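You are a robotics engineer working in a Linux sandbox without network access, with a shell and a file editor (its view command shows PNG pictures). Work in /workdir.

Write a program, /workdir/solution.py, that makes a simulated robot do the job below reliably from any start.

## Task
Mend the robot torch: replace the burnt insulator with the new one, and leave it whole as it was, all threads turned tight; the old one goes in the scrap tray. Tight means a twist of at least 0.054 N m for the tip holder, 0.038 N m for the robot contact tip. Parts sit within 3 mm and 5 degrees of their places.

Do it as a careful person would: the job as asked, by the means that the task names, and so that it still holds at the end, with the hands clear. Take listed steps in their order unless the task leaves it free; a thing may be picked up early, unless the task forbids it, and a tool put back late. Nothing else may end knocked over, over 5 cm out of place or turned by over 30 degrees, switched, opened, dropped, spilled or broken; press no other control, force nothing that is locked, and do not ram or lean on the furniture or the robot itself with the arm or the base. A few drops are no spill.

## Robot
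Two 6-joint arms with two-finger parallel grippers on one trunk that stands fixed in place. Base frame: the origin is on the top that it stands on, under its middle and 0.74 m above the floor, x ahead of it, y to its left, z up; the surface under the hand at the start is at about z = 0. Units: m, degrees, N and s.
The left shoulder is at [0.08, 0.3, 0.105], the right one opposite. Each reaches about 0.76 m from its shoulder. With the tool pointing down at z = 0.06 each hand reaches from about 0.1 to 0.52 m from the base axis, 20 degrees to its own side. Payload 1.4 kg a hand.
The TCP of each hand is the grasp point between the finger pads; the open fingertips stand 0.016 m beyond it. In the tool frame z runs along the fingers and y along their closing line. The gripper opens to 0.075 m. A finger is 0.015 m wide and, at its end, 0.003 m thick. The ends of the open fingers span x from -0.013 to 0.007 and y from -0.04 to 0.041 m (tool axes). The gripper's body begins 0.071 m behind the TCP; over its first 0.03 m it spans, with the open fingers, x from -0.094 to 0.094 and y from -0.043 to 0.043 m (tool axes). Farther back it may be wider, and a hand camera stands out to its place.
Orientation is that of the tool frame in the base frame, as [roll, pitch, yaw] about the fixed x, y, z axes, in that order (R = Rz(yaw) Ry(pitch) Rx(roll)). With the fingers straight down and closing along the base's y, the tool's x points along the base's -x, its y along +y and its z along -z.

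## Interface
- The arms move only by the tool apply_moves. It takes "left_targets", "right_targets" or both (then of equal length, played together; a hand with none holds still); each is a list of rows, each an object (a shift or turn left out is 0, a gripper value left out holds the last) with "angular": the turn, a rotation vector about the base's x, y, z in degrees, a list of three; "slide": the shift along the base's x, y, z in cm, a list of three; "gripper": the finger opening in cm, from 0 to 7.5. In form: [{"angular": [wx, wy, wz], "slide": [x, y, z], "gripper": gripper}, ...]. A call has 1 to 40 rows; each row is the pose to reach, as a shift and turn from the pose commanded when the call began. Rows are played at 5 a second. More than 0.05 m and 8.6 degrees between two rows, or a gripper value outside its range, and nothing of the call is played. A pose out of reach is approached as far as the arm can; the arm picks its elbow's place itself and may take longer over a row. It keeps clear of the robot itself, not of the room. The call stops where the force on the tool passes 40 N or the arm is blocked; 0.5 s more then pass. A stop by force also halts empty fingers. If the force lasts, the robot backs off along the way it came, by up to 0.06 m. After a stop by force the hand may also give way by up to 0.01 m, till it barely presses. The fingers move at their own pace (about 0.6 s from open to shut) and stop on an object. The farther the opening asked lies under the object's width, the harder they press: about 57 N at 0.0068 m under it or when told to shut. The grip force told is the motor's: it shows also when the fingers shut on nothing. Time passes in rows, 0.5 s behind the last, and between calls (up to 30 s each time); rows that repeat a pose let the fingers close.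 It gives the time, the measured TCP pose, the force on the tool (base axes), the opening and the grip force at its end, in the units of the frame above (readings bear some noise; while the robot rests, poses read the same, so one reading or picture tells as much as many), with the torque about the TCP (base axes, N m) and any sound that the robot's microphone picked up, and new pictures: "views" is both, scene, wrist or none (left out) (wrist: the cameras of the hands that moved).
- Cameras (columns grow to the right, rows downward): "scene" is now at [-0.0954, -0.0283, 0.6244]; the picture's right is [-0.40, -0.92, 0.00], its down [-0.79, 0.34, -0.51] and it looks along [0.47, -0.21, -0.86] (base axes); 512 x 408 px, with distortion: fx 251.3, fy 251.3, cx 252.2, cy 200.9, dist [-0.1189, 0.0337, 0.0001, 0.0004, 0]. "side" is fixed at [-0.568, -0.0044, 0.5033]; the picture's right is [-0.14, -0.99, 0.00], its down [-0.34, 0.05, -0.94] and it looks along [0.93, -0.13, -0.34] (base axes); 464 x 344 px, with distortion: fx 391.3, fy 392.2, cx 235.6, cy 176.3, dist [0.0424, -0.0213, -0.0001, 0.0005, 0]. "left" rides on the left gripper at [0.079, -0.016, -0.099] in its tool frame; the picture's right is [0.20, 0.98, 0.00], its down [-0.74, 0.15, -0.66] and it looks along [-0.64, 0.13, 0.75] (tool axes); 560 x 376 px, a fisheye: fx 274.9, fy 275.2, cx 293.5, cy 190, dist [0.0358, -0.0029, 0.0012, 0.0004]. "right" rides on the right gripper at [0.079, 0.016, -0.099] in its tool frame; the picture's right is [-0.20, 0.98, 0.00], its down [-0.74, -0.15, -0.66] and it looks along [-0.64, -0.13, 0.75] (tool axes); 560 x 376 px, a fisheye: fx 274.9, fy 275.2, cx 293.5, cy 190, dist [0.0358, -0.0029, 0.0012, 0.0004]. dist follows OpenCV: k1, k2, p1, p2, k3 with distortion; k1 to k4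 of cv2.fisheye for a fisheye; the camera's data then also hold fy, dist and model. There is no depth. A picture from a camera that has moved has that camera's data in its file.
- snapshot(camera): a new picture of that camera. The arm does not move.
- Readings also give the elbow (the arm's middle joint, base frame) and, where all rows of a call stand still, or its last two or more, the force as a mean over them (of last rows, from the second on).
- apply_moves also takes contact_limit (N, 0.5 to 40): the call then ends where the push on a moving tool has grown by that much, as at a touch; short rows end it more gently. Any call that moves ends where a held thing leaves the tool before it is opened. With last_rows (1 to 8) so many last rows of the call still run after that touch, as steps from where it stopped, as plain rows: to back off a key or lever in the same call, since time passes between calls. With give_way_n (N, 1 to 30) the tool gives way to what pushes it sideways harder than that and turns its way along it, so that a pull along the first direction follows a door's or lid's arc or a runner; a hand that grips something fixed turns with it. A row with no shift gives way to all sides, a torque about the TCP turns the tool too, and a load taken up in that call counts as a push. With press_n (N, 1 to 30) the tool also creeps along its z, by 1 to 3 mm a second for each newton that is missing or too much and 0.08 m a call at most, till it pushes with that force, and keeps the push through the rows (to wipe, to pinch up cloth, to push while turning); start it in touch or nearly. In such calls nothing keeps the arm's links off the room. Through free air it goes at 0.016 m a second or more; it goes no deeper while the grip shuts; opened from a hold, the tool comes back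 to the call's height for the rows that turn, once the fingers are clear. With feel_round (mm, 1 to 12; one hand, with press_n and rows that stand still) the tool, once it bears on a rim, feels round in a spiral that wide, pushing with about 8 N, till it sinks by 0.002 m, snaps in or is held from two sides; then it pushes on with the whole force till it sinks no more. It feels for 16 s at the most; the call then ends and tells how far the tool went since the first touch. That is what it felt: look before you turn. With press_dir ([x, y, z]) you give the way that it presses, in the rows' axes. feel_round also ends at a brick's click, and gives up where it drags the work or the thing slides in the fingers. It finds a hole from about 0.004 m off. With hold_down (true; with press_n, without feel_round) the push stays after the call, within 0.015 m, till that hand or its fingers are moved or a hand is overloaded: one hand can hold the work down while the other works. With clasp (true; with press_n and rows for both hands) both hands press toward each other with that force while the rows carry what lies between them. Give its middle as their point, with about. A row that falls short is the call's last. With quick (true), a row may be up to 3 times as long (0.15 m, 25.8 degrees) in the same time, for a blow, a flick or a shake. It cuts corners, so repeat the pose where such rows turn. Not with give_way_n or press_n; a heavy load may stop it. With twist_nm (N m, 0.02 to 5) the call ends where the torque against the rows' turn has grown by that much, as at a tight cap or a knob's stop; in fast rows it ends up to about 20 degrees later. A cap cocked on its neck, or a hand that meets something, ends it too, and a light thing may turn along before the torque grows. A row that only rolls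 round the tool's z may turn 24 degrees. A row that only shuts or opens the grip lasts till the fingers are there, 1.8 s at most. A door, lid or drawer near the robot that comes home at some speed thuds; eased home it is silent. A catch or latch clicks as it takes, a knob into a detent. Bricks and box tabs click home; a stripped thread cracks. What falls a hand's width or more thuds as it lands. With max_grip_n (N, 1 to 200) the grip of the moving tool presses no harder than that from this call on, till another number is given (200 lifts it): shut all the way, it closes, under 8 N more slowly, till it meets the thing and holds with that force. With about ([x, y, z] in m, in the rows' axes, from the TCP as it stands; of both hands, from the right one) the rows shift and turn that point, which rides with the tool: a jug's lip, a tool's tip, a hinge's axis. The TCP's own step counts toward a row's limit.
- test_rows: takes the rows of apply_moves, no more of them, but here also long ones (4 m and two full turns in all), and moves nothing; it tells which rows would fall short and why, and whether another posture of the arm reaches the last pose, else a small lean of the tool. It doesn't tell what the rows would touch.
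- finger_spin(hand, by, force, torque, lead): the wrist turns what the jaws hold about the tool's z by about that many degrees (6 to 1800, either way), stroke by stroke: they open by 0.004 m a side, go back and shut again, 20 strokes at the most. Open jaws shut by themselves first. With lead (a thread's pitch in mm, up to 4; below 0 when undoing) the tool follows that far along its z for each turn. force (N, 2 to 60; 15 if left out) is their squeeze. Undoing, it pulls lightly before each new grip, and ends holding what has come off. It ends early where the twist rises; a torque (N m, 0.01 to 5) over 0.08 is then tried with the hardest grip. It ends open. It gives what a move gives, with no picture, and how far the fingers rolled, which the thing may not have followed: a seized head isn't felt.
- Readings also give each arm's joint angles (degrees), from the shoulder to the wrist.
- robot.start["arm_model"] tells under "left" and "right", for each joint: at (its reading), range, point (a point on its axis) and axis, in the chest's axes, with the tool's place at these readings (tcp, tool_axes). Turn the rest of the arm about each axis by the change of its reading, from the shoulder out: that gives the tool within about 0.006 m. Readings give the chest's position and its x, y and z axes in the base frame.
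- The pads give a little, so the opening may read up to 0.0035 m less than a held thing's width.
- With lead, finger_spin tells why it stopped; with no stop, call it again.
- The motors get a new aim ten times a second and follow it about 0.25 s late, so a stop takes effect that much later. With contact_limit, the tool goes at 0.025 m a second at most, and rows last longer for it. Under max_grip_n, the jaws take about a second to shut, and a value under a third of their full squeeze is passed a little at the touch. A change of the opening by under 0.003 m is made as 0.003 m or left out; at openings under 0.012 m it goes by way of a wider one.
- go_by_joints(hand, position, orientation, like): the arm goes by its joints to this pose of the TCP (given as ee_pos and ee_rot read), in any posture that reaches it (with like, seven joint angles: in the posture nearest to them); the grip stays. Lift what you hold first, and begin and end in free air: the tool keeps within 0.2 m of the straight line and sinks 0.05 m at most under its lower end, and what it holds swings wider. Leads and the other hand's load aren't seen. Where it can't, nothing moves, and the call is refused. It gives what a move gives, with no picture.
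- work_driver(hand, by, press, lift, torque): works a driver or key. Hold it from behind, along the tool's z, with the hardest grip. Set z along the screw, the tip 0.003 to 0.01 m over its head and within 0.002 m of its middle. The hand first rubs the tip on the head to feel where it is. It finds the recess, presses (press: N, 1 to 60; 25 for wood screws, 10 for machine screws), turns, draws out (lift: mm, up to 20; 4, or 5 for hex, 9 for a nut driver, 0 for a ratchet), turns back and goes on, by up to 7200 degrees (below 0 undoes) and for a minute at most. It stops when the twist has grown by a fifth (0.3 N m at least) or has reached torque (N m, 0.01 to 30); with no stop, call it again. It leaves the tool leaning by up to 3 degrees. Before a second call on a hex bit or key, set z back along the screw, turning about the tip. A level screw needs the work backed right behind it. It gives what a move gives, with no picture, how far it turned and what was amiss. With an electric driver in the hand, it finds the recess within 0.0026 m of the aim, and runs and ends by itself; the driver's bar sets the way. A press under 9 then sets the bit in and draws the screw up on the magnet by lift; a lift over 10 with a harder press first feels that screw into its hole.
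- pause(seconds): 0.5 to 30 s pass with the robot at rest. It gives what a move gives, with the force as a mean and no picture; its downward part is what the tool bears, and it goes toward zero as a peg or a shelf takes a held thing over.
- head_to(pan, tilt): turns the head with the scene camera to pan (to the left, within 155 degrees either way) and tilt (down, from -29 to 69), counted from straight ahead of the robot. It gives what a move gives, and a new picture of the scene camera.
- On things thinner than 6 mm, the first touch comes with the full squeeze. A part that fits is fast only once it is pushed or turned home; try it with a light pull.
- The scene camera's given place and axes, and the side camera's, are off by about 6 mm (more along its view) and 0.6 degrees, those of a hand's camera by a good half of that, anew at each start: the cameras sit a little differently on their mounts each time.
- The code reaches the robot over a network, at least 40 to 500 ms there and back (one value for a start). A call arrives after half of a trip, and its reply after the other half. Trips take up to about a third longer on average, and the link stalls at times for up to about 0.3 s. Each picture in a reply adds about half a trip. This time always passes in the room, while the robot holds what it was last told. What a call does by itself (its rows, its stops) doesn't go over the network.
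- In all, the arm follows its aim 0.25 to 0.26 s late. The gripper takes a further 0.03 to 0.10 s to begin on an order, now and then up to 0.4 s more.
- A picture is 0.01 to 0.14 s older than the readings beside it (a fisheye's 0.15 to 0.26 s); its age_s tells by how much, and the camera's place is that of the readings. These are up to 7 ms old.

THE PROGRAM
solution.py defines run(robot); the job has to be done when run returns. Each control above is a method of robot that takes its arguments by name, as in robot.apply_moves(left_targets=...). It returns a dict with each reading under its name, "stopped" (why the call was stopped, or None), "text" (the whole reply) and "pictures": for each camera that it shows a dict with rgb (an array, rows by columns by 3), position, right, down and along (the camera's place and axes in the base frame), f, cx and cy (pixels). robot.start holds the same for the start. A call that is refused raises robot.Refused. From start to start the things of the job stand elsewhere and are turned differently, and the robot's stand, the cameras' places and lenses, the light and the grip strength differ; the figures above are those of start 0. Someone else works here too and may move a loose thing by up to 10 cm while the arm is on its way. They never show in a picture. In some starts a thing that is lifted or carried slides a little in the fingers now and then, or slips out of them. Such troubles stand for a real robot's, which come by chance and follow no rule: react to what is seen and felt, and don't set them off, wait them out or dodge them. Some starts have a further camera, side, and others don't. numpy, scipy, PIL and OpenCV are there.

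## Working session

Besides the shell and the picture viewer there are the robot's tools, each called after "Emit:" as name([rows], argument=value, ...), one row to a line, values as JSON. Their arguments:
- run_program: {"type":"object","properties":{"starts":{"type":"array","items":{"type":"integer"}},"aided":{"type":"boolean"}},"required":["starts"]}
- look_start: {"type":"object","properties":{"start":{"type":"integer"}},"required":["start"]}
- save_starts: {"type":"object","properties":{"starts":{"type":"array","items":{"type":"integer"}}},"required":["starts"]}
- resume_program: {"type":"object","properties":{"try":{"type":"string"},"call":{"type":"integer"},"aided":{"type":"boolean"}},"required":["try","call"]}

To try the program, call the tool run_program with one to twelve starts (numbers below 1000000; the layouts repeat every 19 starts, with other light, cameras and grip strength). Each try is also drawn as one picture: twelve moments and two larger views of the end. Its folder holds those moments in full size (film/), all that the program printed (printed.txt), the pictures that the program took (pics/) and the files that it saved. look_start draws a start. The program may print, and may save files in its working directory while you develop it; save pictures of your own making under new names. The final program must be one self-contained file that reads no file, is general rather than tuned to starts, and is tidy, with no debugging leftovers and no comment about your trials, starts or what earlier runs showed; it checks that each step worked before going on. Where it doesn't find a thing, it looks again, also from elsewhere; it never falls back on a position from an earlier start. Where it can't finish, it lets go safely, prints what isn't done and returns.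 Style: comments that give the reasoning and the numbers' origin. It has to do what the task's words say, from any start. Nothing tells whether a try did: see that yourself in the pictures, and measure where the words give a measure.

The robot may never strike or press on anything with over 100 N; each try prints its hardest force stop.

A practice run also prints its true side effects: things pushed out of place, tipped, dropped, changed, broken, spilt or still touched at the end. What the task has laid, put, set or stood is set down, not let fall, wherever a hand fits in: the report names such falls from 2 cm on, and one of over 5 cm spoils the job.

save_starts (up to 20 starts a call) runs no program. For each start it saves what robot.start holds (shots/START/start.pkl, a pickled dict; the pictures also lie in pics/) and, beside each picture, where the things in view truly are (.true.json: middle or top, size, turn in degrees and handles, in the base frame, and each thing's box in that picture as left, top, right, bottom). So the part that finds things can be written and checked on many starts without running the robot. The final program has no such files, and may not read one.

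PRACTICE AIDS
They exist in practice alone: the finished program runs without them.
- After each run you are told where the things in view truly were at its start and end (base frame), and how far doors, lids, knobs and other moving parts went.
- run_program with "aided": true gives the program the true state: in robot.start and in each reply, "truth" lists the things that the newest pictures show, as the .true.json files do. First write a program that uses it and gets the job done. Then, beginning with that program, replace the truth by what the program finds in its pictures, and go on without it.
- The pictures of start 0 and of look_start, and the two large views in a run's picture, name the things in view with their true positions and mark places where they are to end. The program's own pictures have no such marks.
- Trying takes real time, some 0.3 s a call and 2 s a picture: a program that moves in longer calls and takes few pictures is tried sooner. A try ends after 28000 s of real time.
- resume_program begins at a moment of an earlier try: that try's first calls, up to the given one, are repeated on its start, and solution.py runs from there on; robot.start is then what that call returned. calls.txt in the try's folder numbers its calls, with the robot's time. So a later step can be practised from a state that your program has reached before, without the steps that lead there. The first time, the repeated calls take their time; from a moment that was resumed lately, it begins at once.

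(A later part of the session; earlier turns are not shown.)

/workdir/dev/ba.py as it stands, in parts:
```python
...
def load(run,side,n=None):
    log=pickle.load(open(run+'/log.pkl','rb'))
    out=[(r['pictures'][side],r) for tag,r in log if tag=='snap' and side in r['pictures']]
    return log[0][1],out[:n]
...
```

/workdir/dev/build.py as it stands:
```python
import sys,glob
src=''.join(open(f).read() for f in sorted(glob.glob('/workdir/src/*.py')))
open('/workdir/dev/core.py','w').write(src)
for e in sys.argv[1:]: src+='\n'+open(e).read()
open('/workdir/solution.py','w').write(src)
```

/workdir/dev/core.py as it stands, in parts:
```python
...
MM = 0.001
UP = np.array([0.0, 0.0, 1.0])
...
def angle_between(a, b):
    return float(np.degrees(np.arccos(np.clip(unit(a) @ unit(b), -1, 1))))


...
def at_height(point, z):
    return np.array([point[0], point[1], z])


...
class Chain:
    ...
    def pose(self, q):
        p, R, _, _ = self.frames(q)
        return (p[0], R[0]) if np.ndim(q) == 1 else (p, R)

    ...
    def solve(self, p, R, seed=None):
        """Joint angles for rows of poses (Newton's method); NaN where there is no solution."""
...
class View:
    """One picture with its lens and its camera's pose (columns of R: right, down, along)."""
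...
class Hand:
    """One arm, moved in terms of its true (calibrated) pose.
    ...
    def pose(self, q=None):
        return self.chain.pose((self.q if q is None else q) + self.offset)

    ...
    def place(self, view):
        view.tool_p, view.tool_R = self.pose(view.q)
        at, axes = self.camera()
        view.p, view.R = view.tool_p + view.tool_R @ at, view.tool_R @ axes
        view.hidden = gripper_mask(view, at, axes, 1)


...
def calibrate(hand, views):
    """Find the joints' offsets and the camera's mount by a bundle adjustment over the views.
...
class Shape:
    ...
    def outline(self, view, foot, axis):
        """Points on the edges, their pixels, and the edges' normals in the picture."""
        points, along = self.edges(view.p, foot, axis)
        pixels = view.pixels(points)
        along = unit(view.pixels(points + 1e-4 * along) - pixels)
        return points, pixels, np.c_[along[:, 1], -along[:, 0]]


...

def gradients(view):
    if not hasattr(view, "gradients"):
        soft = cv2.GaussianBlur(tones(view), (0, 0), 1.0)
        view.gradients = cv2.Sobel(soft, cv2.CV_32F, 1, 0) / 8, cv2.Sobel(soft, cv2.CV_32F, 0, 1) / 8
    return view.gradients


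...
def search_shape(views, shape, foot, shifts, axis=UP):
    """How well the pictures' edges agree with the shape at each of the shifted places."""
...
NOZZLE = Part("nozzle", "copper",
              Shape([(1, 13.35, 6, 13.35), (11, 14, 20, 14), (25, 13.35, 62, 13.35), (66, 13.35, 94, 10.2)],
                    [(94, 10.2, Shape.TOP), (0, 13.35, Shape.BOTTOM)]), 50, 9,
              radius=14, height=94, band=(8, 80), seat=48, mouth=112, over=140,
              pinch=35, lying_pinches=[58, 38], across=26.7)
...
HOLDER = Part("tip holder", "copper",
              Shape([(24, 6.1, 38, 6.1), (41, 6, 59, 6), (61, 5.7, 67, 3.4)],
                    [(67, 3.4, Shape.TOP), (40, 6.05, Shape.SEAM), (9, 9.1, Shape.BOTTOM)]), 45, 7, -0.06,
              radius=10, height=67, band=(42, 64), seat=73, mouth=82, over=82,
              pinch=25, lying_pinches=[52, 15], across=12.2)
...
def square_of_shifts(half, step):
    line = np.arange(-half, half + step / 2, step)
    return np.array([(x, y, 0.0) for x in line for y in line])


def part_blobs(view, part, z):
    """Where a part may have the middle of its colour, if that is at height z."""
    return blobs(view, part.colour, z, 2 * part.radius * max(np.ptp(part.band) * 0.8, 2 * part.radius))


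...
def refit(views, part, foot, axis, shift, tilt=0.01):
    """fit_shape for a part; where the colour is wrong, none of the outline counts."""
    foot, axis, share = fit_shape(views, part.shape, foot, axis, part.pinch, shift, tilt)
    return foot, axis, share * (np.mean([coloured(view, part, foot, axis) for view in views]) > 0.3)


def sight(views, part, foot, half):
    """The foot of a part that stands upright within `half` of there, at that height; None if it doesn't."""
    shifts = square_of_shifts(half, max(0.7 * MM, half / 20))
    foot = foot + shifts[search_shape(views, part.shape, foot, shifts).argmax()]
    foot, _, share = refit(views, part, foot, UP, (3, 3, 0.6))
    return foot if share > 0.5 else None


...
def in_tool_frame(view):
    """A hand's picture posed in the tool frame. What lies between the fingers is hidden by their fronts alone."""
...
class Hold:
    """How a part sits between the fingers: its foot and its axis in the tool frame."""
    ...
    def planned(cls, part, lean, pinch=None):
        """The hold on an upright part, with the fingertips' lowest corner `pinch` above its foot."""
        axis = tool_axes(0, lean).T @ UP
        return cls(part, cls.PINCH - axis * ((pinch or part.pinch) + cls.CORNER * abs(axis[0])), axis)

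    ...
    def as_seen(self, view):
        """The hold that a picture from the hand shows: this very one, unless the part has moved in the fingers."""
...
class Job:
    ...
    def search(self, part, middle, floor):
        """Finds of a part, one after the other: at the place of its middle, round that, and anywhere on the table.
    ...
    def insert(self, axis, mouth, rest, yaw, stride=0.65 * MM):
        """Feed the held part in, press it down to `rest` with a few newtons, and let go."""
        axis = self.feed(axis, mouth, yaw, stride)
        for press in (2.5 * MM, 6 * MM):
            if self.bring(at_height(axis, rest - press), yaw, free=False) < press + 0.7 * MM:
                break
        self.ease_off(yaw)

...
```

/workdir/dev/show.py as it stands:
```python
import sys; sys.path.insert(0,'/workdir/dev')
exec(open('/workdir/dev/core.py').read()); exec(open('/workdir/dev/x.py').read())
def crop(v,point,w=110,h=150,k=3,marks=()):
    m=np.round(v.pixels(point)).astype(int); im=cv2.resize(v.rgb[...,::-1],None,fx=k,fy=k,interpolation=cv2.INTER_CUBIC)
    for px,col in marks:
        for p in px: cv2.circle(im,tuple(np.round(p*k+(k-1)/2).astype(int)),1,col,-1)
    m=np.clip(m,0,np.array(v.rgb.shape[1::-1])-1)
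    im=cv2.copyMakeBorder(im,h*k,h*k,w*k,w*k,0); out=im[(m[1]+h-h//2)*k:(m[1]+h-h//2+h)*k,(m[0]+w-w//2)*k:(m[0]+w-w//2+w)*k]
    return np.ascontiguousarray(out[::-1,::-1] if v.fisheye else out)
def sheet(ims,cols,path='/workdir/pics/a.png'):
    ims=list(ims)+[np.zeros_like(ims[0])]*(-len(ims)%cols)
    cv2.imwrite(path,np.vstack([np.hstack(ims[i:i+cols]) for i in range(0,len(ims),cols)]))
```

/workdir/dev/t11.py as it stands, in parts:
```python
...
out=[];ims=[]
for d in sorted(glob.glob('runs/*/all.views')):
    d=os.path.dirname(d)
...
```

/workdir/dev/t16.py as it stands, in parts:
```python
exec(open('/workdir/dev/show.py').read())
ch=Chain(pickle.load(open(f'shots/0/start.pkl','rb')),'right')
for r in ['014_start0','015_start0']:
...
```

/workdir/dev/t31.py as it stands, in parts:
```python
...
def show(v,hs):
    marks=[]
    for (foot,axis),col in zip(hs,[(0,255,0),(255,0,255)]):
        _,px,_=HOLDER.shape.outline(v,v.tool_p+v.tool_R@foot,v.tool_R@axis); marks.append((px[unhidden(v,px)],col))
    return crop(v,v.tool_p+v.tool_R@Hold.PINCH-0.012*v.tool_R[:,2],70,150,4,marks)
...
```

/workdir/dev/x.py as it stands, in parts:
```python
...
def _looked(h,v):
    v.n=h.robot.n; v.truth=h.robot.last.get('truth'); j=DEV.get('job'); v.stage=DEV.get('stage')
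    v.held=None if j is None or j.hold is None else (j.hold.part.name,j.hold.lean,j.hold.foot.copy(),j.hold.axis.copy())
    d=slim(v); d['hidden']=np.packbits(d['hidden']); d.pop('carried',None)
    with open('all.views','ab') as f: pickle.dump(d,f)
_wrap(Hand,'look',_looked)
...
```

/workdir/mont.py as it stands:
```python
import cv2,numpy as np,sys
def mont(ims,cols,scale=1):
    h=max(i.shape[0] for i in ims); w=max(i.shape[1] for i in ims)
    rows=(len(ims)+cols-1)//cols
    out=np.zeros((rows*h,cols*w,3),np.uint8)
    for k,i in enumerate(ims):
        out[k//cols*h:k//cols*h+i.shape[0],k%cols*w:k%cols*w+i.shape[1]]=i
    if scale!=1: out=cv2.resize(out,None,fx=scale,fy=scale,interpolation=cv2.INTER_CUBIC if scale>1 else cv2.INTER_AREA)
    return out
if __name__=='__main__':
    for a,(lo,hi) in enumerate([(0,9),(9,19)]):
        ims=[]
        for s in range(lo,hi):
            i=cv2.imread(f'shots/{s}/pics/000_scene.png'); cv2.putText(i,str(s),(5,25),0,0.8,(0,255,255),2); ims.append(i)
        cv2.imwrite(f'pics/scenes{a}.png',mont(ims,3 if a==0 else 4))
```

```bash
cd /workdir && cat > dev/replay.py <<'E'
# rebuild the survey's views from a plain run's pictures
import glob,json,os,pickle,sys
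exec(open('/workdir/dev/core.py').read())
np.set_printoptions(precision=2,suppress=True,linewidth=190)
class Rb: pass
def pic(f):
    d=json.load(open(f[:-4]+'.json')); d['rgb']=cv2.imread(f)[...,::-1].copy(); return d
def rebuild(run):
    n=int(run.split('start')[1]); start=pickle.load(open(f'/workdir/shots/{n}/start.pkl','rb'))
    fs=sorted(glob.glob(run+'/pics/*.png'),key=lambda f:int(os.path.basename(f).split('_')[0]))
    fs=[f for f in fs if not os.path.basename(f).startswith('000')]
    side='left' if 'left' in fs[0] else 'right'
    rb=Rb(); rb.start=start; hand=Hand(rb,side)
    c=View(start['pictures'][side]); p,R=hand.motors.pose(hand.motor)
    at,axes=R.T@(c.p-p),R.T@c.R
    views=[]; last=hand.motor
    for f in fs:
        if side not in f: continue
        v=View(pic(f)); R=v.R@axes.T; q=hand.motors.solve(v.p-R@at,R)[0]
        v.q=q-np.eye(6)[0]*Hand.PLAY*np.clip((q[0]-last[0])/0.24,-1,1); last=q; v.width=0.0751; v.n=int(os.path.basename(f).split('_')[0])
        hand.place(v); views.append(v)
    scene=View(pic(run+'/pics/000_scene.png'))
    torch=at_height(part_blobs(scene,NOZZLE,NOZZLE.seat+NOZZLE.band.mean())[0],0.0)
    return hand,views,torch
def draw(v,part,foot,axis,size=70,zoom=3):
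    _,px,_=part.shape.outline(v,foot,axis); c=px.mean(0).round().astype(int)
    im=cv2.copyMakeBorder(v.rgb[...,::-1].copy(),200,200,200,200,0)[c[1]+200-size:c[1]+200+size,c[0]+200-size//2:c[0]+200+size//2]
    im=cv2.resize(im,None,fx=zoom,fy=zoom,interpolation=cv2.INTER_CUBIC)
    for u in (px-c+[size//2,size]+0.5)*zoom-0.5: cv2.circle(im,tuple(int(round(a)) for a in u),1,(0,255,0),-1)
    return np.ascontiguousarray(im[::-1,::-1])
E
cat > dev/t45.py <<'E'
exec(open('/workdir/dev/replay.py').read())
sys.path.insert(0,'/workdir'); from mont import mont
for run in ('runs/041_start190127','runs/042_start190127'):
    hand,views,torch=rebuild(run); views=views[:12]
    pts=calibrate(hand,views)
    print(run,hand.offset,hand.mount,torch*1000,len(pts))
    f0=sight(views,NOZZLE,at_height(torch,NOZZLE.seat),0.035); print('sight',f0*1000)
    foot,axis,share=refit(views,NOZZLE,f0,UP,(5,5,5),2); print('refit',foot*1000,axis*1000,share)
    if '041' in run: cv2.imwrite('pics/a.png',mont([draw(v,NOZZLE,foot,axis) for v in views],6))
    for dz in (-9,-6,-3,3,6,9):
        f,a,s=refit(views,NOZZLE,foot+dz*MM*UP,axis,(5,5,5),2); print(dz,f*1000,a*1000,round(s,2))
E
python3 dev/build.py && python3 dev/t45.py
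```

```text
runs/041_start190127 [-0.    1.34 -1.06  2.51 -2.79 -2.13] [-6.37 -3.39  1.79 -0.42 -0.06  0.11] [ 232.28 -114.89    0.  ] 323
sight [ 221.15 -103.76   49.37]
refit [ 219.81 -103.41   51.18] [ 26.7   -4.67 999.63] 0.9293909973521624
-9 [ 219.66 -103.37   45.33] [ 25.66  -6.89 999.65] 0.86
-6 [ 219.63 -103.5    46.25] [ 26.32  -4.59 999.64] 0.86
-3 [ 219.84 -103.35   50.83] [ 25.84  -6.01 999.65] 0.91
3 [ 219.8  -103.43   51.3 ] [ 27.22  -4.11 999.62] 0.93
6 [ 219.8  -103.43   51.36] [ 27.14  -4.08 999.62] 0.93
9 [ 219.88 -103.42   52.58] [ 26.9   -4.56 999.63] 0.77
runs/042_start190127 [ 0.    0.85 -0.51  2.31 -2.71 -2.25] [-6.42 -3.15  1.83 -0.36 -0.05  0.19] [ 232.28 -114.89    0.  ] 297
sight [ 220.69 -105.08   50.07]
refit [ 219.48 -104.76   50.71] [ 23.06  -3.58 999.73] 0.9348017621145375
-9 [ 219.38 -104.68   45.02] [ 21.22  -7.59 999.75] 0.85
-6 [ 219.4  -104.78   45.77] [ 20.95  -5.69 999.76] 0.87
-3 [ 219.51 -104.73   50.45] [ 22.28  -4.38 999.74] 0.93
3 [ 219.47 -104.76   50.74] [ 23.26  -3.49 999.72] 0.93
6 [ 219.48 -104.75   50.76] [ 23.25  -3.63 999.72] 0.93
9 [ 219.47 -104.78   53.07] [ 25.61  -2.88 999.67] 0.76
```

View /workdir/pics/a.png

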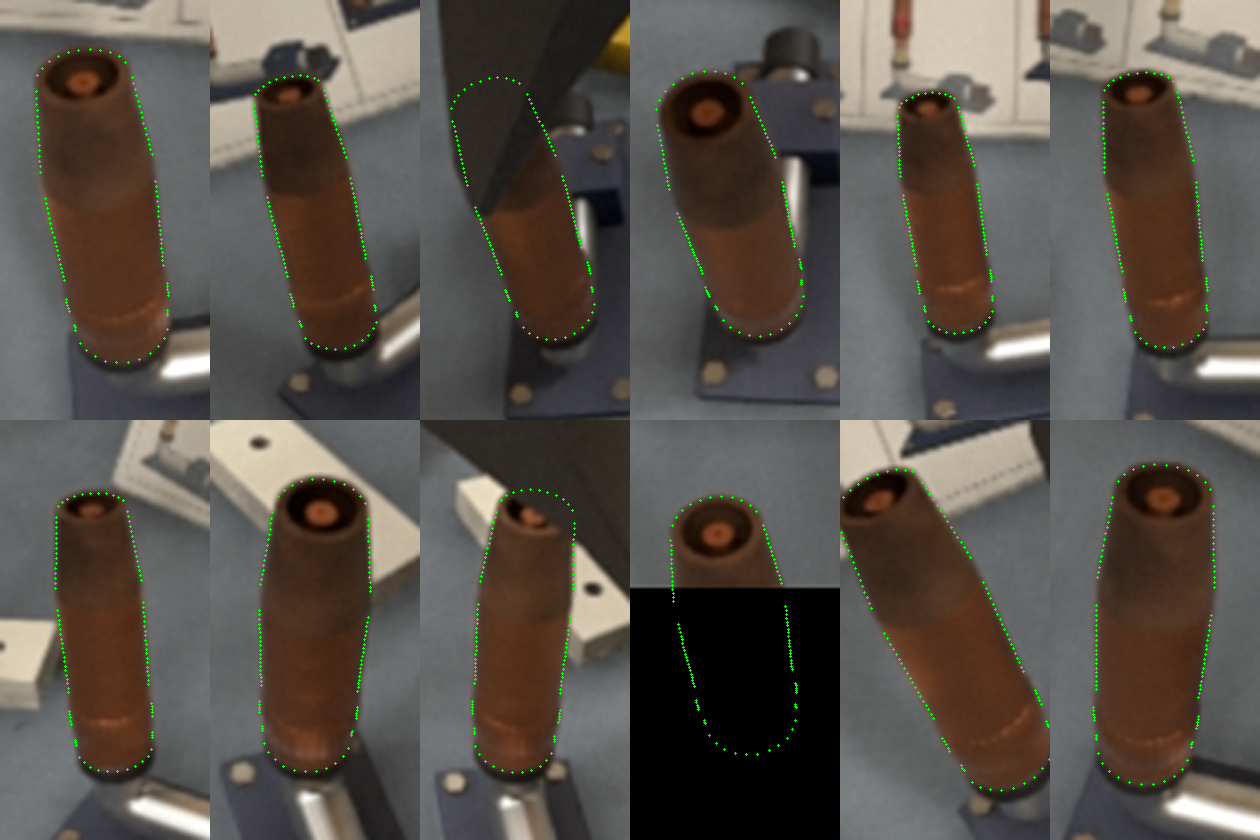

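```bash
cd /workdir && python3 - <<'E'
import glob,json,os
for r in ('041','042'):
    fs=sorted(glob.glob(f'runs/{r}_start190127/pics/*right.json'),key=lambda f:int(os.path.basename(f).split('_')[0]))[13:22]
    print(r,[(os.path.basename(f)[:3],round(json.load(open(f))['position'][2]*1000,1)) for f in fs])
E
ls runs/*/all.views | wc -l; ls runs/*/all.views | cut -d/ -f2 | cut -c1-3 | uniq -c | tr '\n' ' '
cat > dev/t46.py <<'E'
# calibrate all logged surveys once, keep the placed views
exec(open('/workdir/dev/core.py').read())
import glob,os,pickle,sys
start=pickle.load(open('shots/0/start.pkl','rb'))
class Rb: pass
os.makedirs('surveys',exist_ok=True)
for f in sorted(glob.glob('runs/*/all.views'))[::-1][int(sys.argv[1])::2]:
    name=f.split('/')[1]
    if int(name[:3])<22 or os.path.exists(f'surveys/{name}.pkl'): continue
    log=open(f.replace('all.views','log.txt')).read()
    if not log.startswith('0 find the torch (call 0'): continue
    views=[]
    with open(f,'rb') as o:
        while o.peek(1) and len(views)<12:
            d=pickle.load(o)
            if d.get('stage')!=0: break
            d['hidden']=np.unpackbits(d['hidden']).reshape(d['rgb'].shape[:2])>0
            v=View.__new__(View); v.carried=np.zeros(d['rgb'].shape[:2],bool); v.__dict__.update(d); views.append(v)
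    import re
    m=re.search(r'torch \[([^\]]+)\]',log); torch=np.array(m[1].split(),float)*MM
    rb=Rb(); rb.start=start; hand=Hand(rb,'left' if torch[1]>0 else 'right')
    try: calibrate(hand,views)
    except Exception as e: print(name,e); continue
    pickle.dump((torch,[{k:x for k,x in v.__dict__.items() if k not in('tones','colours','gradients','carried')} for v in views]),open(f'surveys/{name}.pkl','wb'))
E
df -h . | tail -1; (OMP_NUM_THREADS=1 timeout 560 python3 dev/t46.py 0 & OMP_NUM_THREADS=1 timeout 560 python3 dev/t46.py 1; wait); ls surveys | wc -l
```

```text
041 [('045', 279.4), ('046', 279.4), ('049', 174.2), ('051', 146.0), ('057', 167.3), ('067', 252.6), ('071', 142.9), ('073', 112.0), ('078', 132.3)]
042 [('042', 281.0), ('043', 281.1), ('046', 172.8), ('049', 142.5), ('054', 162.5), ('065', 257.0), ('068', 153.3), ('070', 121.7), ('076', 134.6)]
106
     12 024       1 025      12 026      12 027      12 028      12 029       1 030       1 031       1 032       1 033       1 034      12 035      12 036       2 038      12 039       2 042 /dev/vda        252G   13G   69G  16% /
88
```

```bash
cd /workdir && cat > dev/t47.py <<'E'
exec(open('/workdir/dev/core.py').read())
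import glob,pickle,sys
np.set_printoptions(precision=2,suppress=True,linewidth=190)
def load(f):
    torch,ds=pickle.load(open(f,'rb')); views=[]
    for d in ds:
        v=View.__new__(View); v.carried=np.zeros(d['rgb'].shape[:2],bool); v.__dict__.update(d); views.append(v)
    return torch,views
if __name__=='__main__':
  for f in sorted(glob.glob('surveys/*.pkl'))[int(sys.argv[1])::2]:
    torch,views=load(f)
    shifts=square_of_shifts(0.035,0.035/20); g=at_height(torch,NOZZLE.seat)
    g=g+shifts[search_shape(views,NOZZLE.shape,g,shifts).argmax()]
    f0,_,s0=refit(views,NOZZLE,g,UP,(3,3,0.6))
    foot,axis,share=refit(views,NOZZLE,f0,UP,(5,5,5),2)
    fits=[refit(views,NOZZLE,foot+dz*MM*axis,axis,(5,5,5),2) for dz in range(-12,13,3)]
    best=max(fits,key=lambda x:x[2]); best=refit(views,NOZZLE,*best[:2],(5,5,5),2)
    other=max([x for x in fits if abs(x[0][2]-best[0][2])>2.5*MM],key=lambda x:x[2])
    dz=np.arange(-15,15.1,0.5); sc=search_shape(views,NOZZLE.shape,foot,dz[:,None]*MM*axis,axis); k=sc.argmax()
    far=np.abs(dz-dz[k])>3; pk=[i for i in range(1,len(dz)-1) if far[i] and sc[i]>=sc[i-1] and sc[i]>=sc[i+1]]
    print(f[8:-4],'sight %.2f old z %.1f s %.2f | best z %.1f s %.2f tilt %.1f | 2nd dz %.1f margin %.3f | scan dz %.1f margin %.3f | olderr %.1f'%(s0,foot[2]*1e3,share,best[0][2]*1e3,best[2],angle_between(best[1],UP),(other[0][2]-best[0][2])*1e3,best[2]-other[2],(foot[2]-best[0][2])*1e3+dz[k],sc[k]-max([sc[i] for i in pk],default=0),(foot[2]-best[0][2])*1e3),flush=True)
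E
(OMP_NUM_THREADS=1 python3 dev/t47.py 0 > /tmp/a0 & OMP_NUM_THREADS=1 python3 dev/t47.py 1 > /tmp/a1; wait); cat /tmp/a0 /tmp/a1 | python3 -c "
import sys,numpy as np
L=[l.split() for l in sys.stdin]
def col(i): return np.array([float(l[i]) for l in L])
for n,i in (('sight',2),('best z',11),('best s',13),('tilt',15),('2nd dz',19),('margin',21),('scan dz',25),('scan margin',27),('olderr',30)): print(n,np.percentile(col(i),[0,3,10,50,90,97,100]).round(3))
for l in L:
    if abs(float(l[30]))>0.6 or float(l[21])<0.035 or float(l[2])<0.7: print(' '.join(l))
"
```

```text
sight [0.73  0.778 0.83  0.93  0.95  0.954 0.96 ]
best z [42.5   44.183 45.07  47.15  50.75  52.3   54.1  ]
best s [0.91 0.92 0.92 0.94 0.96 0.96 0.97]
tilt [0.1 0.2 0.3 0.6 1.3 1.5 1.7]
2nd dz [-6.4 -6.2 -6.1 -5.3 -4.7 -4.5 -4. ]
margin [0.057 0.059 0.065 0.092 0.121 0.145 0.163]
scan dz [-1.5   -1.    -1.     0.     0.5    0.617  1.   ]
scan margin [0.056 0.058 0.061 0.076 0.945 0.96  0.965]
olderr [-2.6   -0.139  0.     0.     0.     0.     0.   ]
026_start16 sight 0.82 old z 51.5 s 0.82 | best z 54.1 s 0.95 tilt 0.2 | 2nd dz -4.0 margin 0.120 | scan dz 0.4 margin 0.070 | olderr -2.6
029_start16 sight 0.82 old z 51.3 s 0.81 | best z 53.9 s 0.96 tilt 0.3 | 2nd dz -6.1 margin 0.129 | scan dz -0.1 margin 0.069 | olderr -2.6
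```

```bash
cd /workdir && python3 - <<'E'
import glob,cv2,numpy as np,os
from mont import mont
def nums(d,side): return sorted(int(os.path.basename(f).split('_')[0]) for f in glob.glob(f'{d}/pics/*{side}.png'))
def get(d,n,crop):
    im=np.ascontiguousarray(cv2.imread(glob.glob(f'{d}/pics/{n:03d}_*.png')[0])[::-1,::-1])[crop[0]:crop[1],crop[2]:crop[3]].copy()
    cv2.putText(im,str(n),(4,16),0,0.55,(0,255,255),2); return im
d='runs/040_start150625'; ns=[n for n in nums(d,'left') if 165<n<360]; print(ns)
cv2.imwrite('pics/a.png',mont([get(d,n,(70,376,130,410)) for n in ns[:48]],8,0.75))
d='runs/041_start352336'
cv2.imwrite('pics/b.png',mont([get(d,n,(120,350,200,350)) for n in (135,137,148)],3,3))
E
sed -n 120,135p runs/041_start352336/calls.txt | tr '\n' ';'; ls runs/041_start352336/film
```

```text
[167, 170, 172, 174, 178, 181, 191, 193, 195, 197, 208, 211, 214, 216, 218, 220, 223, 229, 232, 234, 239, 241, 244, 246, 248, 251, 256, 258, 260, 264, 267, 269, 271, 273, 276, 280, 282, 284, 288, 290, 293, 295, 297, 299, 309, 311, 326, 328, 330, 332, 336, 338, 349]
120 274.8 s apply_moves;121 276.8 s head_to;122 278.5 s head_to;123 280.2 s head_to;124 283.6 s apply_moves;125 284.6 s apply_moves;126 288.4 s apply_moves;127 289.4 s apply_moves;128 293.5 s apply_moves;129 294.4 s apply_moves;130 296.1 s head_to;131 302.7 s apply_moves;132 303.6 s apply_moves;133 305.0 s head_to;134 313.9 s apply_moves;135 318.2 s apply_moves;00_0s.png
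01_19s.png
02_40s.png
03_59s.png
04_87s.png
05_113s.png
06_144s.png
07_189s.png
08_246s.png
09_277s.png
10_305s.png
11_344s.png
```

View /workdir/pics/a.png

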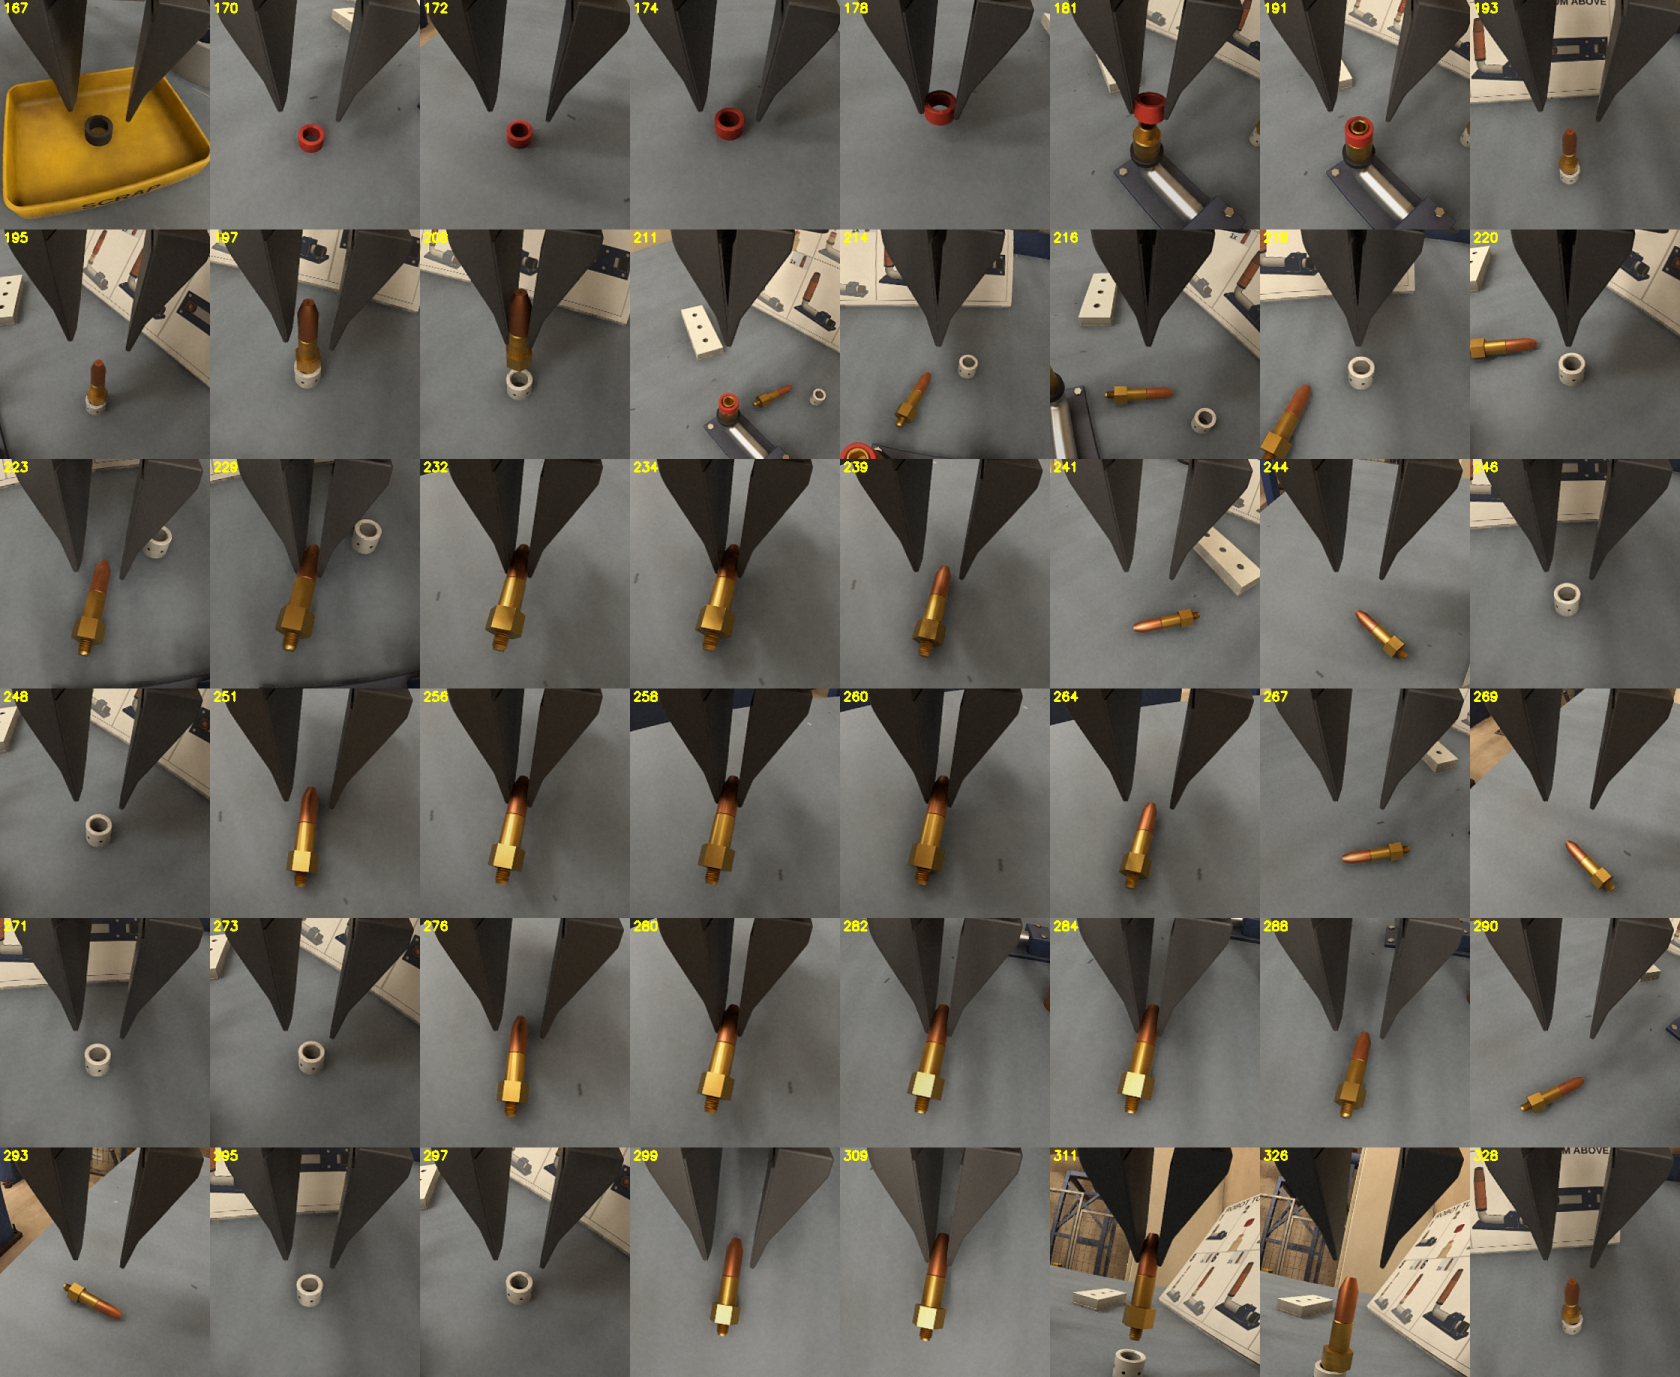

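View /workdir/pics/b.png

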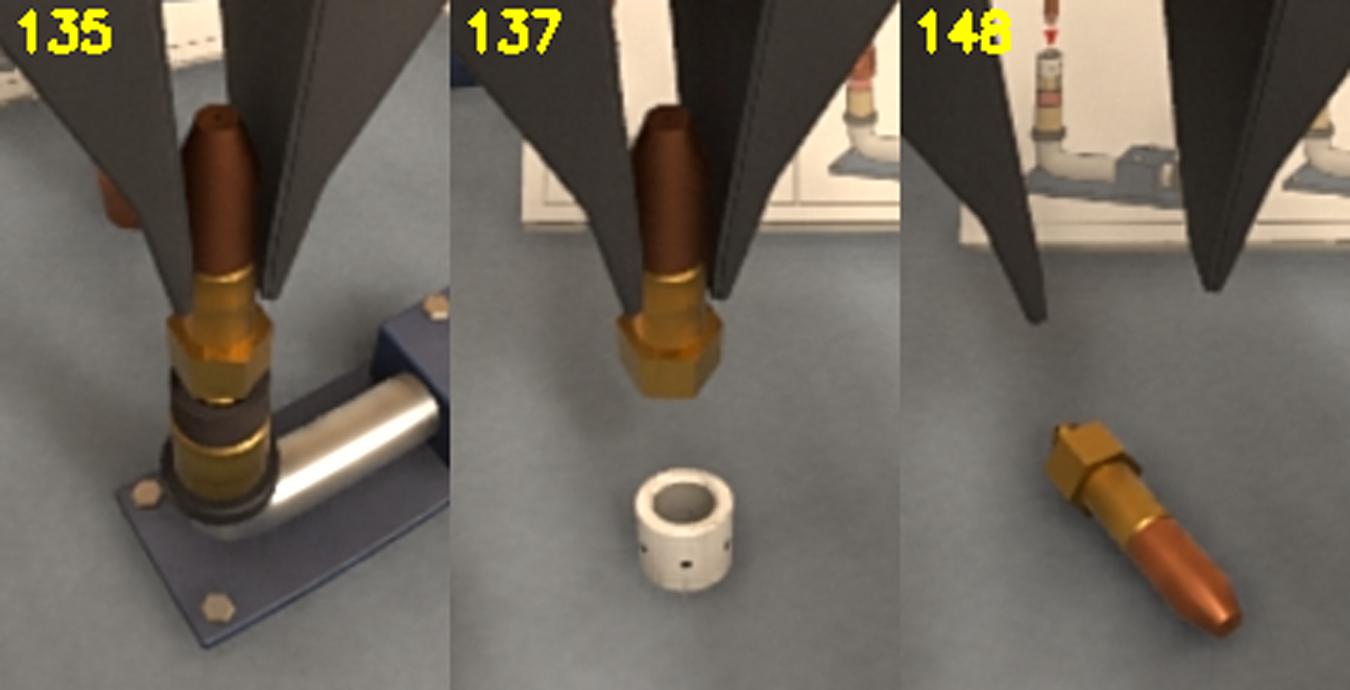

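```bash
cd /workdir && cat > dev/t48.py <<'E'
exec(open('/workdir/dev/replay.py').read())
sys.path.insert(0,'/workdir'); from mont import mont
hand,views,torch=rebuild('runs/041_start352336')
calibrate(hand,views[:12]); print(hand.offset,hand.mount)
_refit=refit
def refit(v,part,f,a,*r):
    o=_refit(v,part,f,a,*r); print('   from',f*1000,'%.0f'%np.degrees(np.arctan2(-a[0],-a[2])),'->',o[0]*1000,'%.1f'%np.degrees(np.arctan2(-o[1][0],-o[1][2])),'%.2f'%o[2]); return o
ims=[]
for v in views[12:]:
    if v.n in (135,137):
        v.width=0.0114; hand.place(v); print(v.n,'tool z',v.tool_R[:,2],'lean',angle_between(v.tool_R[:,2],-UP),v.tool_p*1000)
        h=Hold.planned(HOLDER,6); n=h.as_seen(v); print(' changed',n is not h,n.lean,n.sound)
        t=in_tool_frame(v); ims+=[draw(t,HOLDER,h.foot,h.axis,80,4),draw(t,HOLDER,n.foot,n.axis,80,4)]
cv2.imwrite('pics/a.png',mont(ims,4))
E
python3 dev/t48.py
```

```text
[ 0.    1.19 -0.08  1.74  0.83  3.7 ] [-1.94  2.45  2.44 -0.32 -0.08 -0.18]
135 tool z [ 0.06  0.05 -1.  ] lean 4.637693015867337 [ 291.79 -180.83  124.02]
   from [ 3.66 -0.   40.83] 6 -> [ 5.45 -0.06 41.33] 10.4 0.38
   from [ 1.62 -0.   50.1 ] 6 -> [ 1.9  -0.43 50.63] 7.4 0.65
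   from [ 3.43 -0.   50.02] 9 -> [ 2.25 -0.67 50.51] 7.8 0.69
   from [-0.24 -0.   49.08] 3 -> [ 1.42  0.07 50.71] 6.7 0.67
   from [15.33 -0.   50.14] 24 -> [16.01  1.28 49.99] 27.2 0.71
   from [ 5.44 -0.   50.82] 12 -> [ 2.63 -1.   50.44] 8.2 0.70
   from [16.23 -0.   49.79] 27 -> [16.49  1.43 50.37] 30.0 0.66
 changed True 8.239170562281235 False
137 tool z [ 0.28  0.33 -0.9 ] lean 25.753617799361304 [255.44 -55.06  86.  ]
   from [ 3.66 -0.   40.83] 6 -> [ 4.81  0.41 41.27] 8.6 0.21
   from [ 1.62 -0.   50.1 ] 6 -> [ 0.93 -0.19 50.57] 5.8 0.62
   from [-0.24 -0.   49.08] 3 -> [ 0.86 -0.21 50.14] 5.3 0.64
   from [ 3.43 -0.   50.02] 9 -> [ 1.03 -0.22 50.74] 6.2 0.62
   from [ 2.   -0.   44.97] 0 -> [ 2.27 -0.1  46.11] 2.4 0.46
   from [-3.64 -0.   46.77] -3 -> [-1.22 -0.34 47.12] 0.1 0.52
   from [ 5.65 -0.   51.8 ] 12 -> [ 4.32  0.16 52.08] 11.5 0.45
 changed True 5.271463889205072 False
```

View /workdir/pics/a.png

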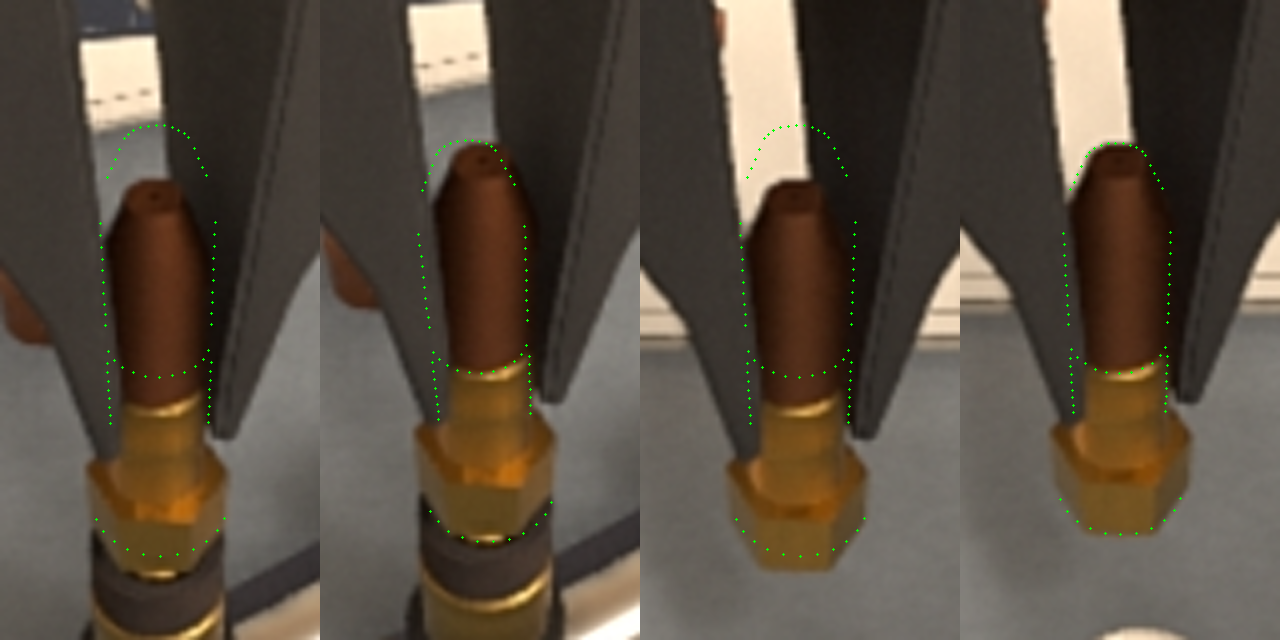

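```bash
cd /workdir && grep -H CHANGED runs/0[2-4]*/log.txt | grep '\*' | sed -E 's/runs\///; s/\/log.txt: +/ /; s/ +/ /g; s/\[ /[/g' | cut -c1-200 | tail -75; ls dev/t4[0-4].py; grep -l held.views dev/*.py; ls -la dev/held.views
```

```text
024_start14 [33|63s] hold nozzle d=[0.15 0.19 -1.17] a=[0.1 0.16] s=0.37 | wide d=[6.25 0.06 19.12] a=[0.29 -1.49] s=0.95 CHANGED *[0.383, 0.267, 0.17] y-136.0 t1
026_start11 [135|349s] hold tip holder d=[0.35 -0.03 1.12] a=[0.42 1.13] s=0.28 | wide d=[-1.06 -0.1 14.55] a=[-0.99 1.54] s=0.76 CHANGED *[0.299, -0.182, 0.097] y131.0 t0
026_start11 [140|357s] hold tip holder d=[0.71 -0.33 0.65] a=[0. 0.59] s=0.31 | wide d=[0.96 0. 10.71] a=[0.77 0.01] s=0.78 CHANGED *[0.437, -0.184, 0.051] y173.0 t1
026_start14 [158|366s] hold burnt insulator d=[0.22 0.07 -0.18] a=[0.78 -0.21] s=0.06 | wide d=[-0.3 0.49 3.65] a=[-0.12 -7.39] s=0.63 CHANGED *[0.237, 0.313, 0.054] y-45.0 t0
026_start14 [319|746s] hold nozzle d=[0.82 0.32 -0.34] a=[0.68 0.19] s=0.29 | wide d=[4.62 0.01 11.12] a=[0.2 -0.97] s=0.90 CHANGED *[0.388, 0.135, 0.051] y-158.0 t0
026_start7 [33|62s] hold nozzle d=[0.14 -0.19 0.17] a=[0.53 0.27] s=0.41 | wide d=[5.47 0.05 19.77] a=[-0.26 -0.66] s=0.89 CHANGED *[0.298, -0.183, 0.17] y-46.0 t0
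026_start7 [259|566s] hold tip holder d=[0.3 -0. 0.67] a=[0.02 1.46] s=0.16 | wide d=[-0.29 -0.23 23.58] a=[-0.42 1.33] s=0.76 CHANGED *[0.207, -0.173, 0.021] y55.0 t0
027_start17 [410|997s] hold nozzle d=[-0.11 -0.12 0.33] a=[0.1 -0.87] s=0.42 | wide d=[5.6 -0. 21.45] a=[-0.04 0.16] s=0.93 CHANGED *[0.203, -0.183, 0.047] y20.0 t0
027_start7 [110|251s] hold tip holder d=[0. -0.02 -0.04] a=[-0.2 0.58] s=0.21 | wide d=[8.03 -0.64 28.9 ] a=[0.13 18.05] s=0.75 CHANGED *[0.198, -0.005, 0.032] y172.0 t17
027_start8 [213|467s] hold tip holder d=[-0.24 0.11 -0.13] a=[2.64 -1.96] s=0.00 | wide d=[-1.95 0.18 29.73] a=[-1.74 -16.09] s=0.76 CHANGED *[0.322, 0.189, 0.094] y96.0 t5
029_start12 [49|104s] hold nozzle d=[0.48 0.24 0.39] a=[0.9 0.81] s=0.40 | wide d=[8.96 0.19 17.03] a=[-0.45 -2.28] s=0.88 CHANGED *[0.298, 0.277, 0.047] y-89.0 t0
029_start12 [121|303s] hold tip holder d=[0.18 -0.08 1.62] a=[-0.11 -0.38] s=0.24 | wide d=[-1.36 0.18 7.6 ] a=[-0.51 -3.69] s=0.57 CHANGED *[0.384, 0.267, 0.1] y39.0 t0
029_start2 [105|238s] hold tip holder d=[0.19 -0.1 -0.7 ] a=[-2.01 0.96] s=0.00 | wide d=[1.51 -0.37 30.49] a=[0.64 -1.1 ] s=0.75 CHANGED *[0.436, -0.206, 0.029] y83.0 t2
033_start2 [159|341s] hold new insulator d=[0.3 -0.11 1.46] a=[-0.5 1.42] s=0.23 | wide d=[0.12 -0.21 7.63] a=[0.31 -5.1 ] s=0.91 CHANGED *[0.299, -0.182, 0.088] y-133.0 t0
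036_start10 [289|691s] hold nozzle d=[-0.5 0.27 1.49] a=[-0.81 0.42] s=0.29 | wide d=[8.88 0.97 35.48] a=[-1.66 -0.96] s=0.91 CHANGED *[0.334, -0.201, 0.162] y-44.0 t5
036_start13 [311|691s] hold nozzle d=[-0.32 0. 0.44] a=[1.02 -1.1 ] s=0.20 | wide d=[21.6 -1.2 49.79] a=[1.65 13.95] s=0.84 CHANGED *[0.223, -0.128, 0.14] y-52.0 t18
036_start6 [34|72s] hold nozzle d=[0.11 0.08 0.67] a=[0.29 1.45] s=0.57 | wide d=[1.93 0.07 10.25] a=[-0.4 -1.3] s=0.88 CHANGED *[0.384, 0.266, 0.181] y-141.0 t1
036_start7 [38|73s] hold nozzle d=[0.26 -0.09 2.11] a=[-0.71 3.6 ] s=0.67 | wide d=[0.89 -0.05 4.89] a=[-0.13 0.25] s=0.93 CHANGED *[0.235, -0.301, 0.047] y-14.0 t0
036_start7 [121|272s] hold tip holder d=[-0.18 -0.13 -0.05] a=[1.53 -3.06] s=0.48 | wide d=[-0.63 -0.2 13.12] a=[-0.44 0.64] s=0.74 CHANGED *[0.299, -0.182, 0.097] y132.0 t0
036_start7 [324|689s] hold nozzle d=[-0.06 -0.01 0.47] a=[0.89 0.95] s=0.35 | wide d=[12.08 -0.11 35.18] a=[-0. 10.91] s=0.84 CHANGED *[0.291, -0.193, 0.161] y-48.0 t13
dev/t40.py
dev/t41.py
dev/t42.py
dev/t43.py
dev/t44.py
dev/t32.py
dev/t33.py
dev/t34.py
-rw-r--r-- 1 agent agent 204031755 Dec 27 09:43 dev/held.views
```

```bash
cd /workdir && cat dev/t32.py; echo ------; cat dev/t34.py; echo ------; cat dev/drop.py; echo -----; cat dev/e7.py; echo ----; cat dev/lost.py
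```

```text
exec(open('/workdir/dev/show.py').read())
import glob
# gather held views
out=[]
for f in sorted(glob.glob('runs/023_*/all.views')+glob.glob('runs/019_*/all.views')):
    try: vs=load_views(f)
    except Exception as e: print(f,e); continue
    for v in vs:
        if getattr(v,'held',None) and v.width>0.006:
            d=slim(v); d['run']=f.split('/')[1]; d['hidden']=np.packbits(d['hidden']); d.pop('carried',None); out.append(d)
pickle.dump(out,open('dev/held.views','wb')); print(len(out))
import collections; print(collections.Counter((d['run'][:3],d['held'][0]) for d in out)); print(out[0]['held'])
------
exec(open('/workdir/dev/show.py').read())
V=load_views('dev/held.views')
want=[('023_start12',182),('023_start3307',116),('023_start3307',180),('023_start7013',172),('019_start7013',97),('019_start123457',184),('019_start3307',162)]
ims=[]
for v in V:
    if (v.run,v.n) in want:
        part=PARTS[v.held[0]]; hold=Hold(part,v.held[2],v.held[3] if len(v.held)>3 else tool_axes(0,v.held[1]).T@UP)
        r=hold.as_seen(v); w=in_tool_frame(v); marks=[]
        for (foot,axis),col in zip([(hold.foot,hold.axis),FITS[0][:2],(r.foot,r.axis)],[(0,255,0),(255,255,0),(255,0,255)]):
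            _,px,_=part.shape.outline(w,foot,axis); marks.append((px[unhidden(w,px)],col))
        ims.append(crop(w,Hold.PINCH-[0,0,0.012],60,150,4,marks)); print(v.run,v.n)
sheet(ims,7)
------
# dev test: let parts fall on purpose, at a random place of a carry, to practise the recovery
_go=Job.go
def _dropping_go(j,path,opening=None):
    if 'rng' not in DEV:
        DEV['rng']=np.random.default_rng(int(abs(j.robot.start['pictures']['scene']['f'])*1000)+DEV.get('seed',0))
        DEV['drops']=set(DEV['rng'].choice(DEV.get('among',[1,2,3,4,5,6,8,9]),DEV.get('count',3),replace=False))
    if j.hold is not None and DEV['stage'] in DEV['drops']:
        DEV['drops'].discard(DEV['stage']); k=1+int(DEV['rng'].random()*(len(path)-1))
        j.hand.follow(path[:k]); log(f"  TEST DROP {j.hold.part.name} from {j.held_foot()*1000}")
        j.hand.grip(j.hand.width+0.008); j.hand.grip(0.0); j.check_grip()
    return _go(j,path,opening)
Job.go=_dropping_go
-----
DEV.update(count=3,seed=3)
----
# resume in the middle of a step, after a part was lost
_sh=Job.shift
def _lost_shift(j,part,leave):
    if 'lost' in DEV:
        d='/workdir/runs/'+DEV['resume']; n=DEV['call']
        e=[e for e in pickle.load(open(d+'/send.pkl','rb')) if e['n']<=n][-1]
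        h=j.hand; h.snapped=False; h._read(j.robot.start); h.aim,h.sag=e['aim'],e['sag']; j.robot.n=n
        j.hold=None; j.note(part,np.array(DEV.pop('lost'))*MM); j.__dict__.update(DEV.get('state',{}))
    return _sh(j,part,leave)
Job.shift=_lost_shift
```

```bash
cd /workdir && cat dev/show.py | head -30; cat > dev/t49.py <<'E'
# gather held views of the holder (all) and changed ones of the other parts
exec(open('/workdir/dev/show.py').read())
import glob,re
out=[]
for f in sorted(glob.glob('runs/*/all.views')):
    name=f.split('/')[1]
    if int(name[:3])<26: continue
    lines={int(m[1]):l for l in open(f.replace('all.views','log.txt')) for m in [re.match(r'  \[(\d+)\|\d+s\] hold ',l)] if m}
    with open(f,'rb') as o:
        while o.peek(1):
            d=pickle.load(o)
            if d.get('held') and d['n'] in lines and ('CHANGED' in lines[d['n']] or (d['held'][0]=='tip holder')):
                d['run']=name; d['line']=lines[d['n']]; out.append(d)
pickle.dump(out,open('dev/held2.views','wb'))
import collections; print(len(out),collections.Counter((d['held'][0],'CHANGED' in d['line'],abs(d['held'][1])>40) for d in out))
E
python3 dev/t49.py
```

```text
import sys; sys.path.insert(0,'/workdir/dev')
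exec(open('/workdir/dev/core.py').read()); exec(open('/workdir/dev/x.py').read())
def crop(v,point,w=110,h=150,k=3,marks=()):
    m=np.round(v.pixels(point)).astype(int); im=cv2.resize(v.rgb[...,::-1],None,fx=k,fy=k,interpolation=cv2.INTER_CUBIC)
    for px,col in marks:
        for p in px: cv2.circle(im,tuple(np.round(p*k+(k-1)/2).astype(int)),1,col,-1)
    m=np.clip(m,0,np.array(v.rgb.shape[1::-1])-1)
    im=cv2.copyMakeBorder(im,h*k,h*k,w*k,w*k,0); out=im[(m[1]+h-h//2)*k:(m[1]+h-h//2+h)*k,(m[0]+w-w//2)*k:(m[0]+w-w//2+w)*k]
    return np.ascontiguousarray(out[::-1,::-1] if v.fisheye else out)
def sheet(ims,cols,path='/workdir/pics/a.png'):
    ims=list(ims)+[np.zeros_like(ims[0])]*(-len(ims)%cols)
    cv2.imwrite(path,np.vstack([np.hstack(ims[i:i+cols]) for i in range(0,len(ims),cols)]))
560 Counter({('tip holder', False, False): 459, ('tip holder', False, True): 70, ('nozzle', True, False): 15, ('tip holder', True, False): 11, ('burnt insulator', True, False): 4, ('new insulator', True, False): 1})
```

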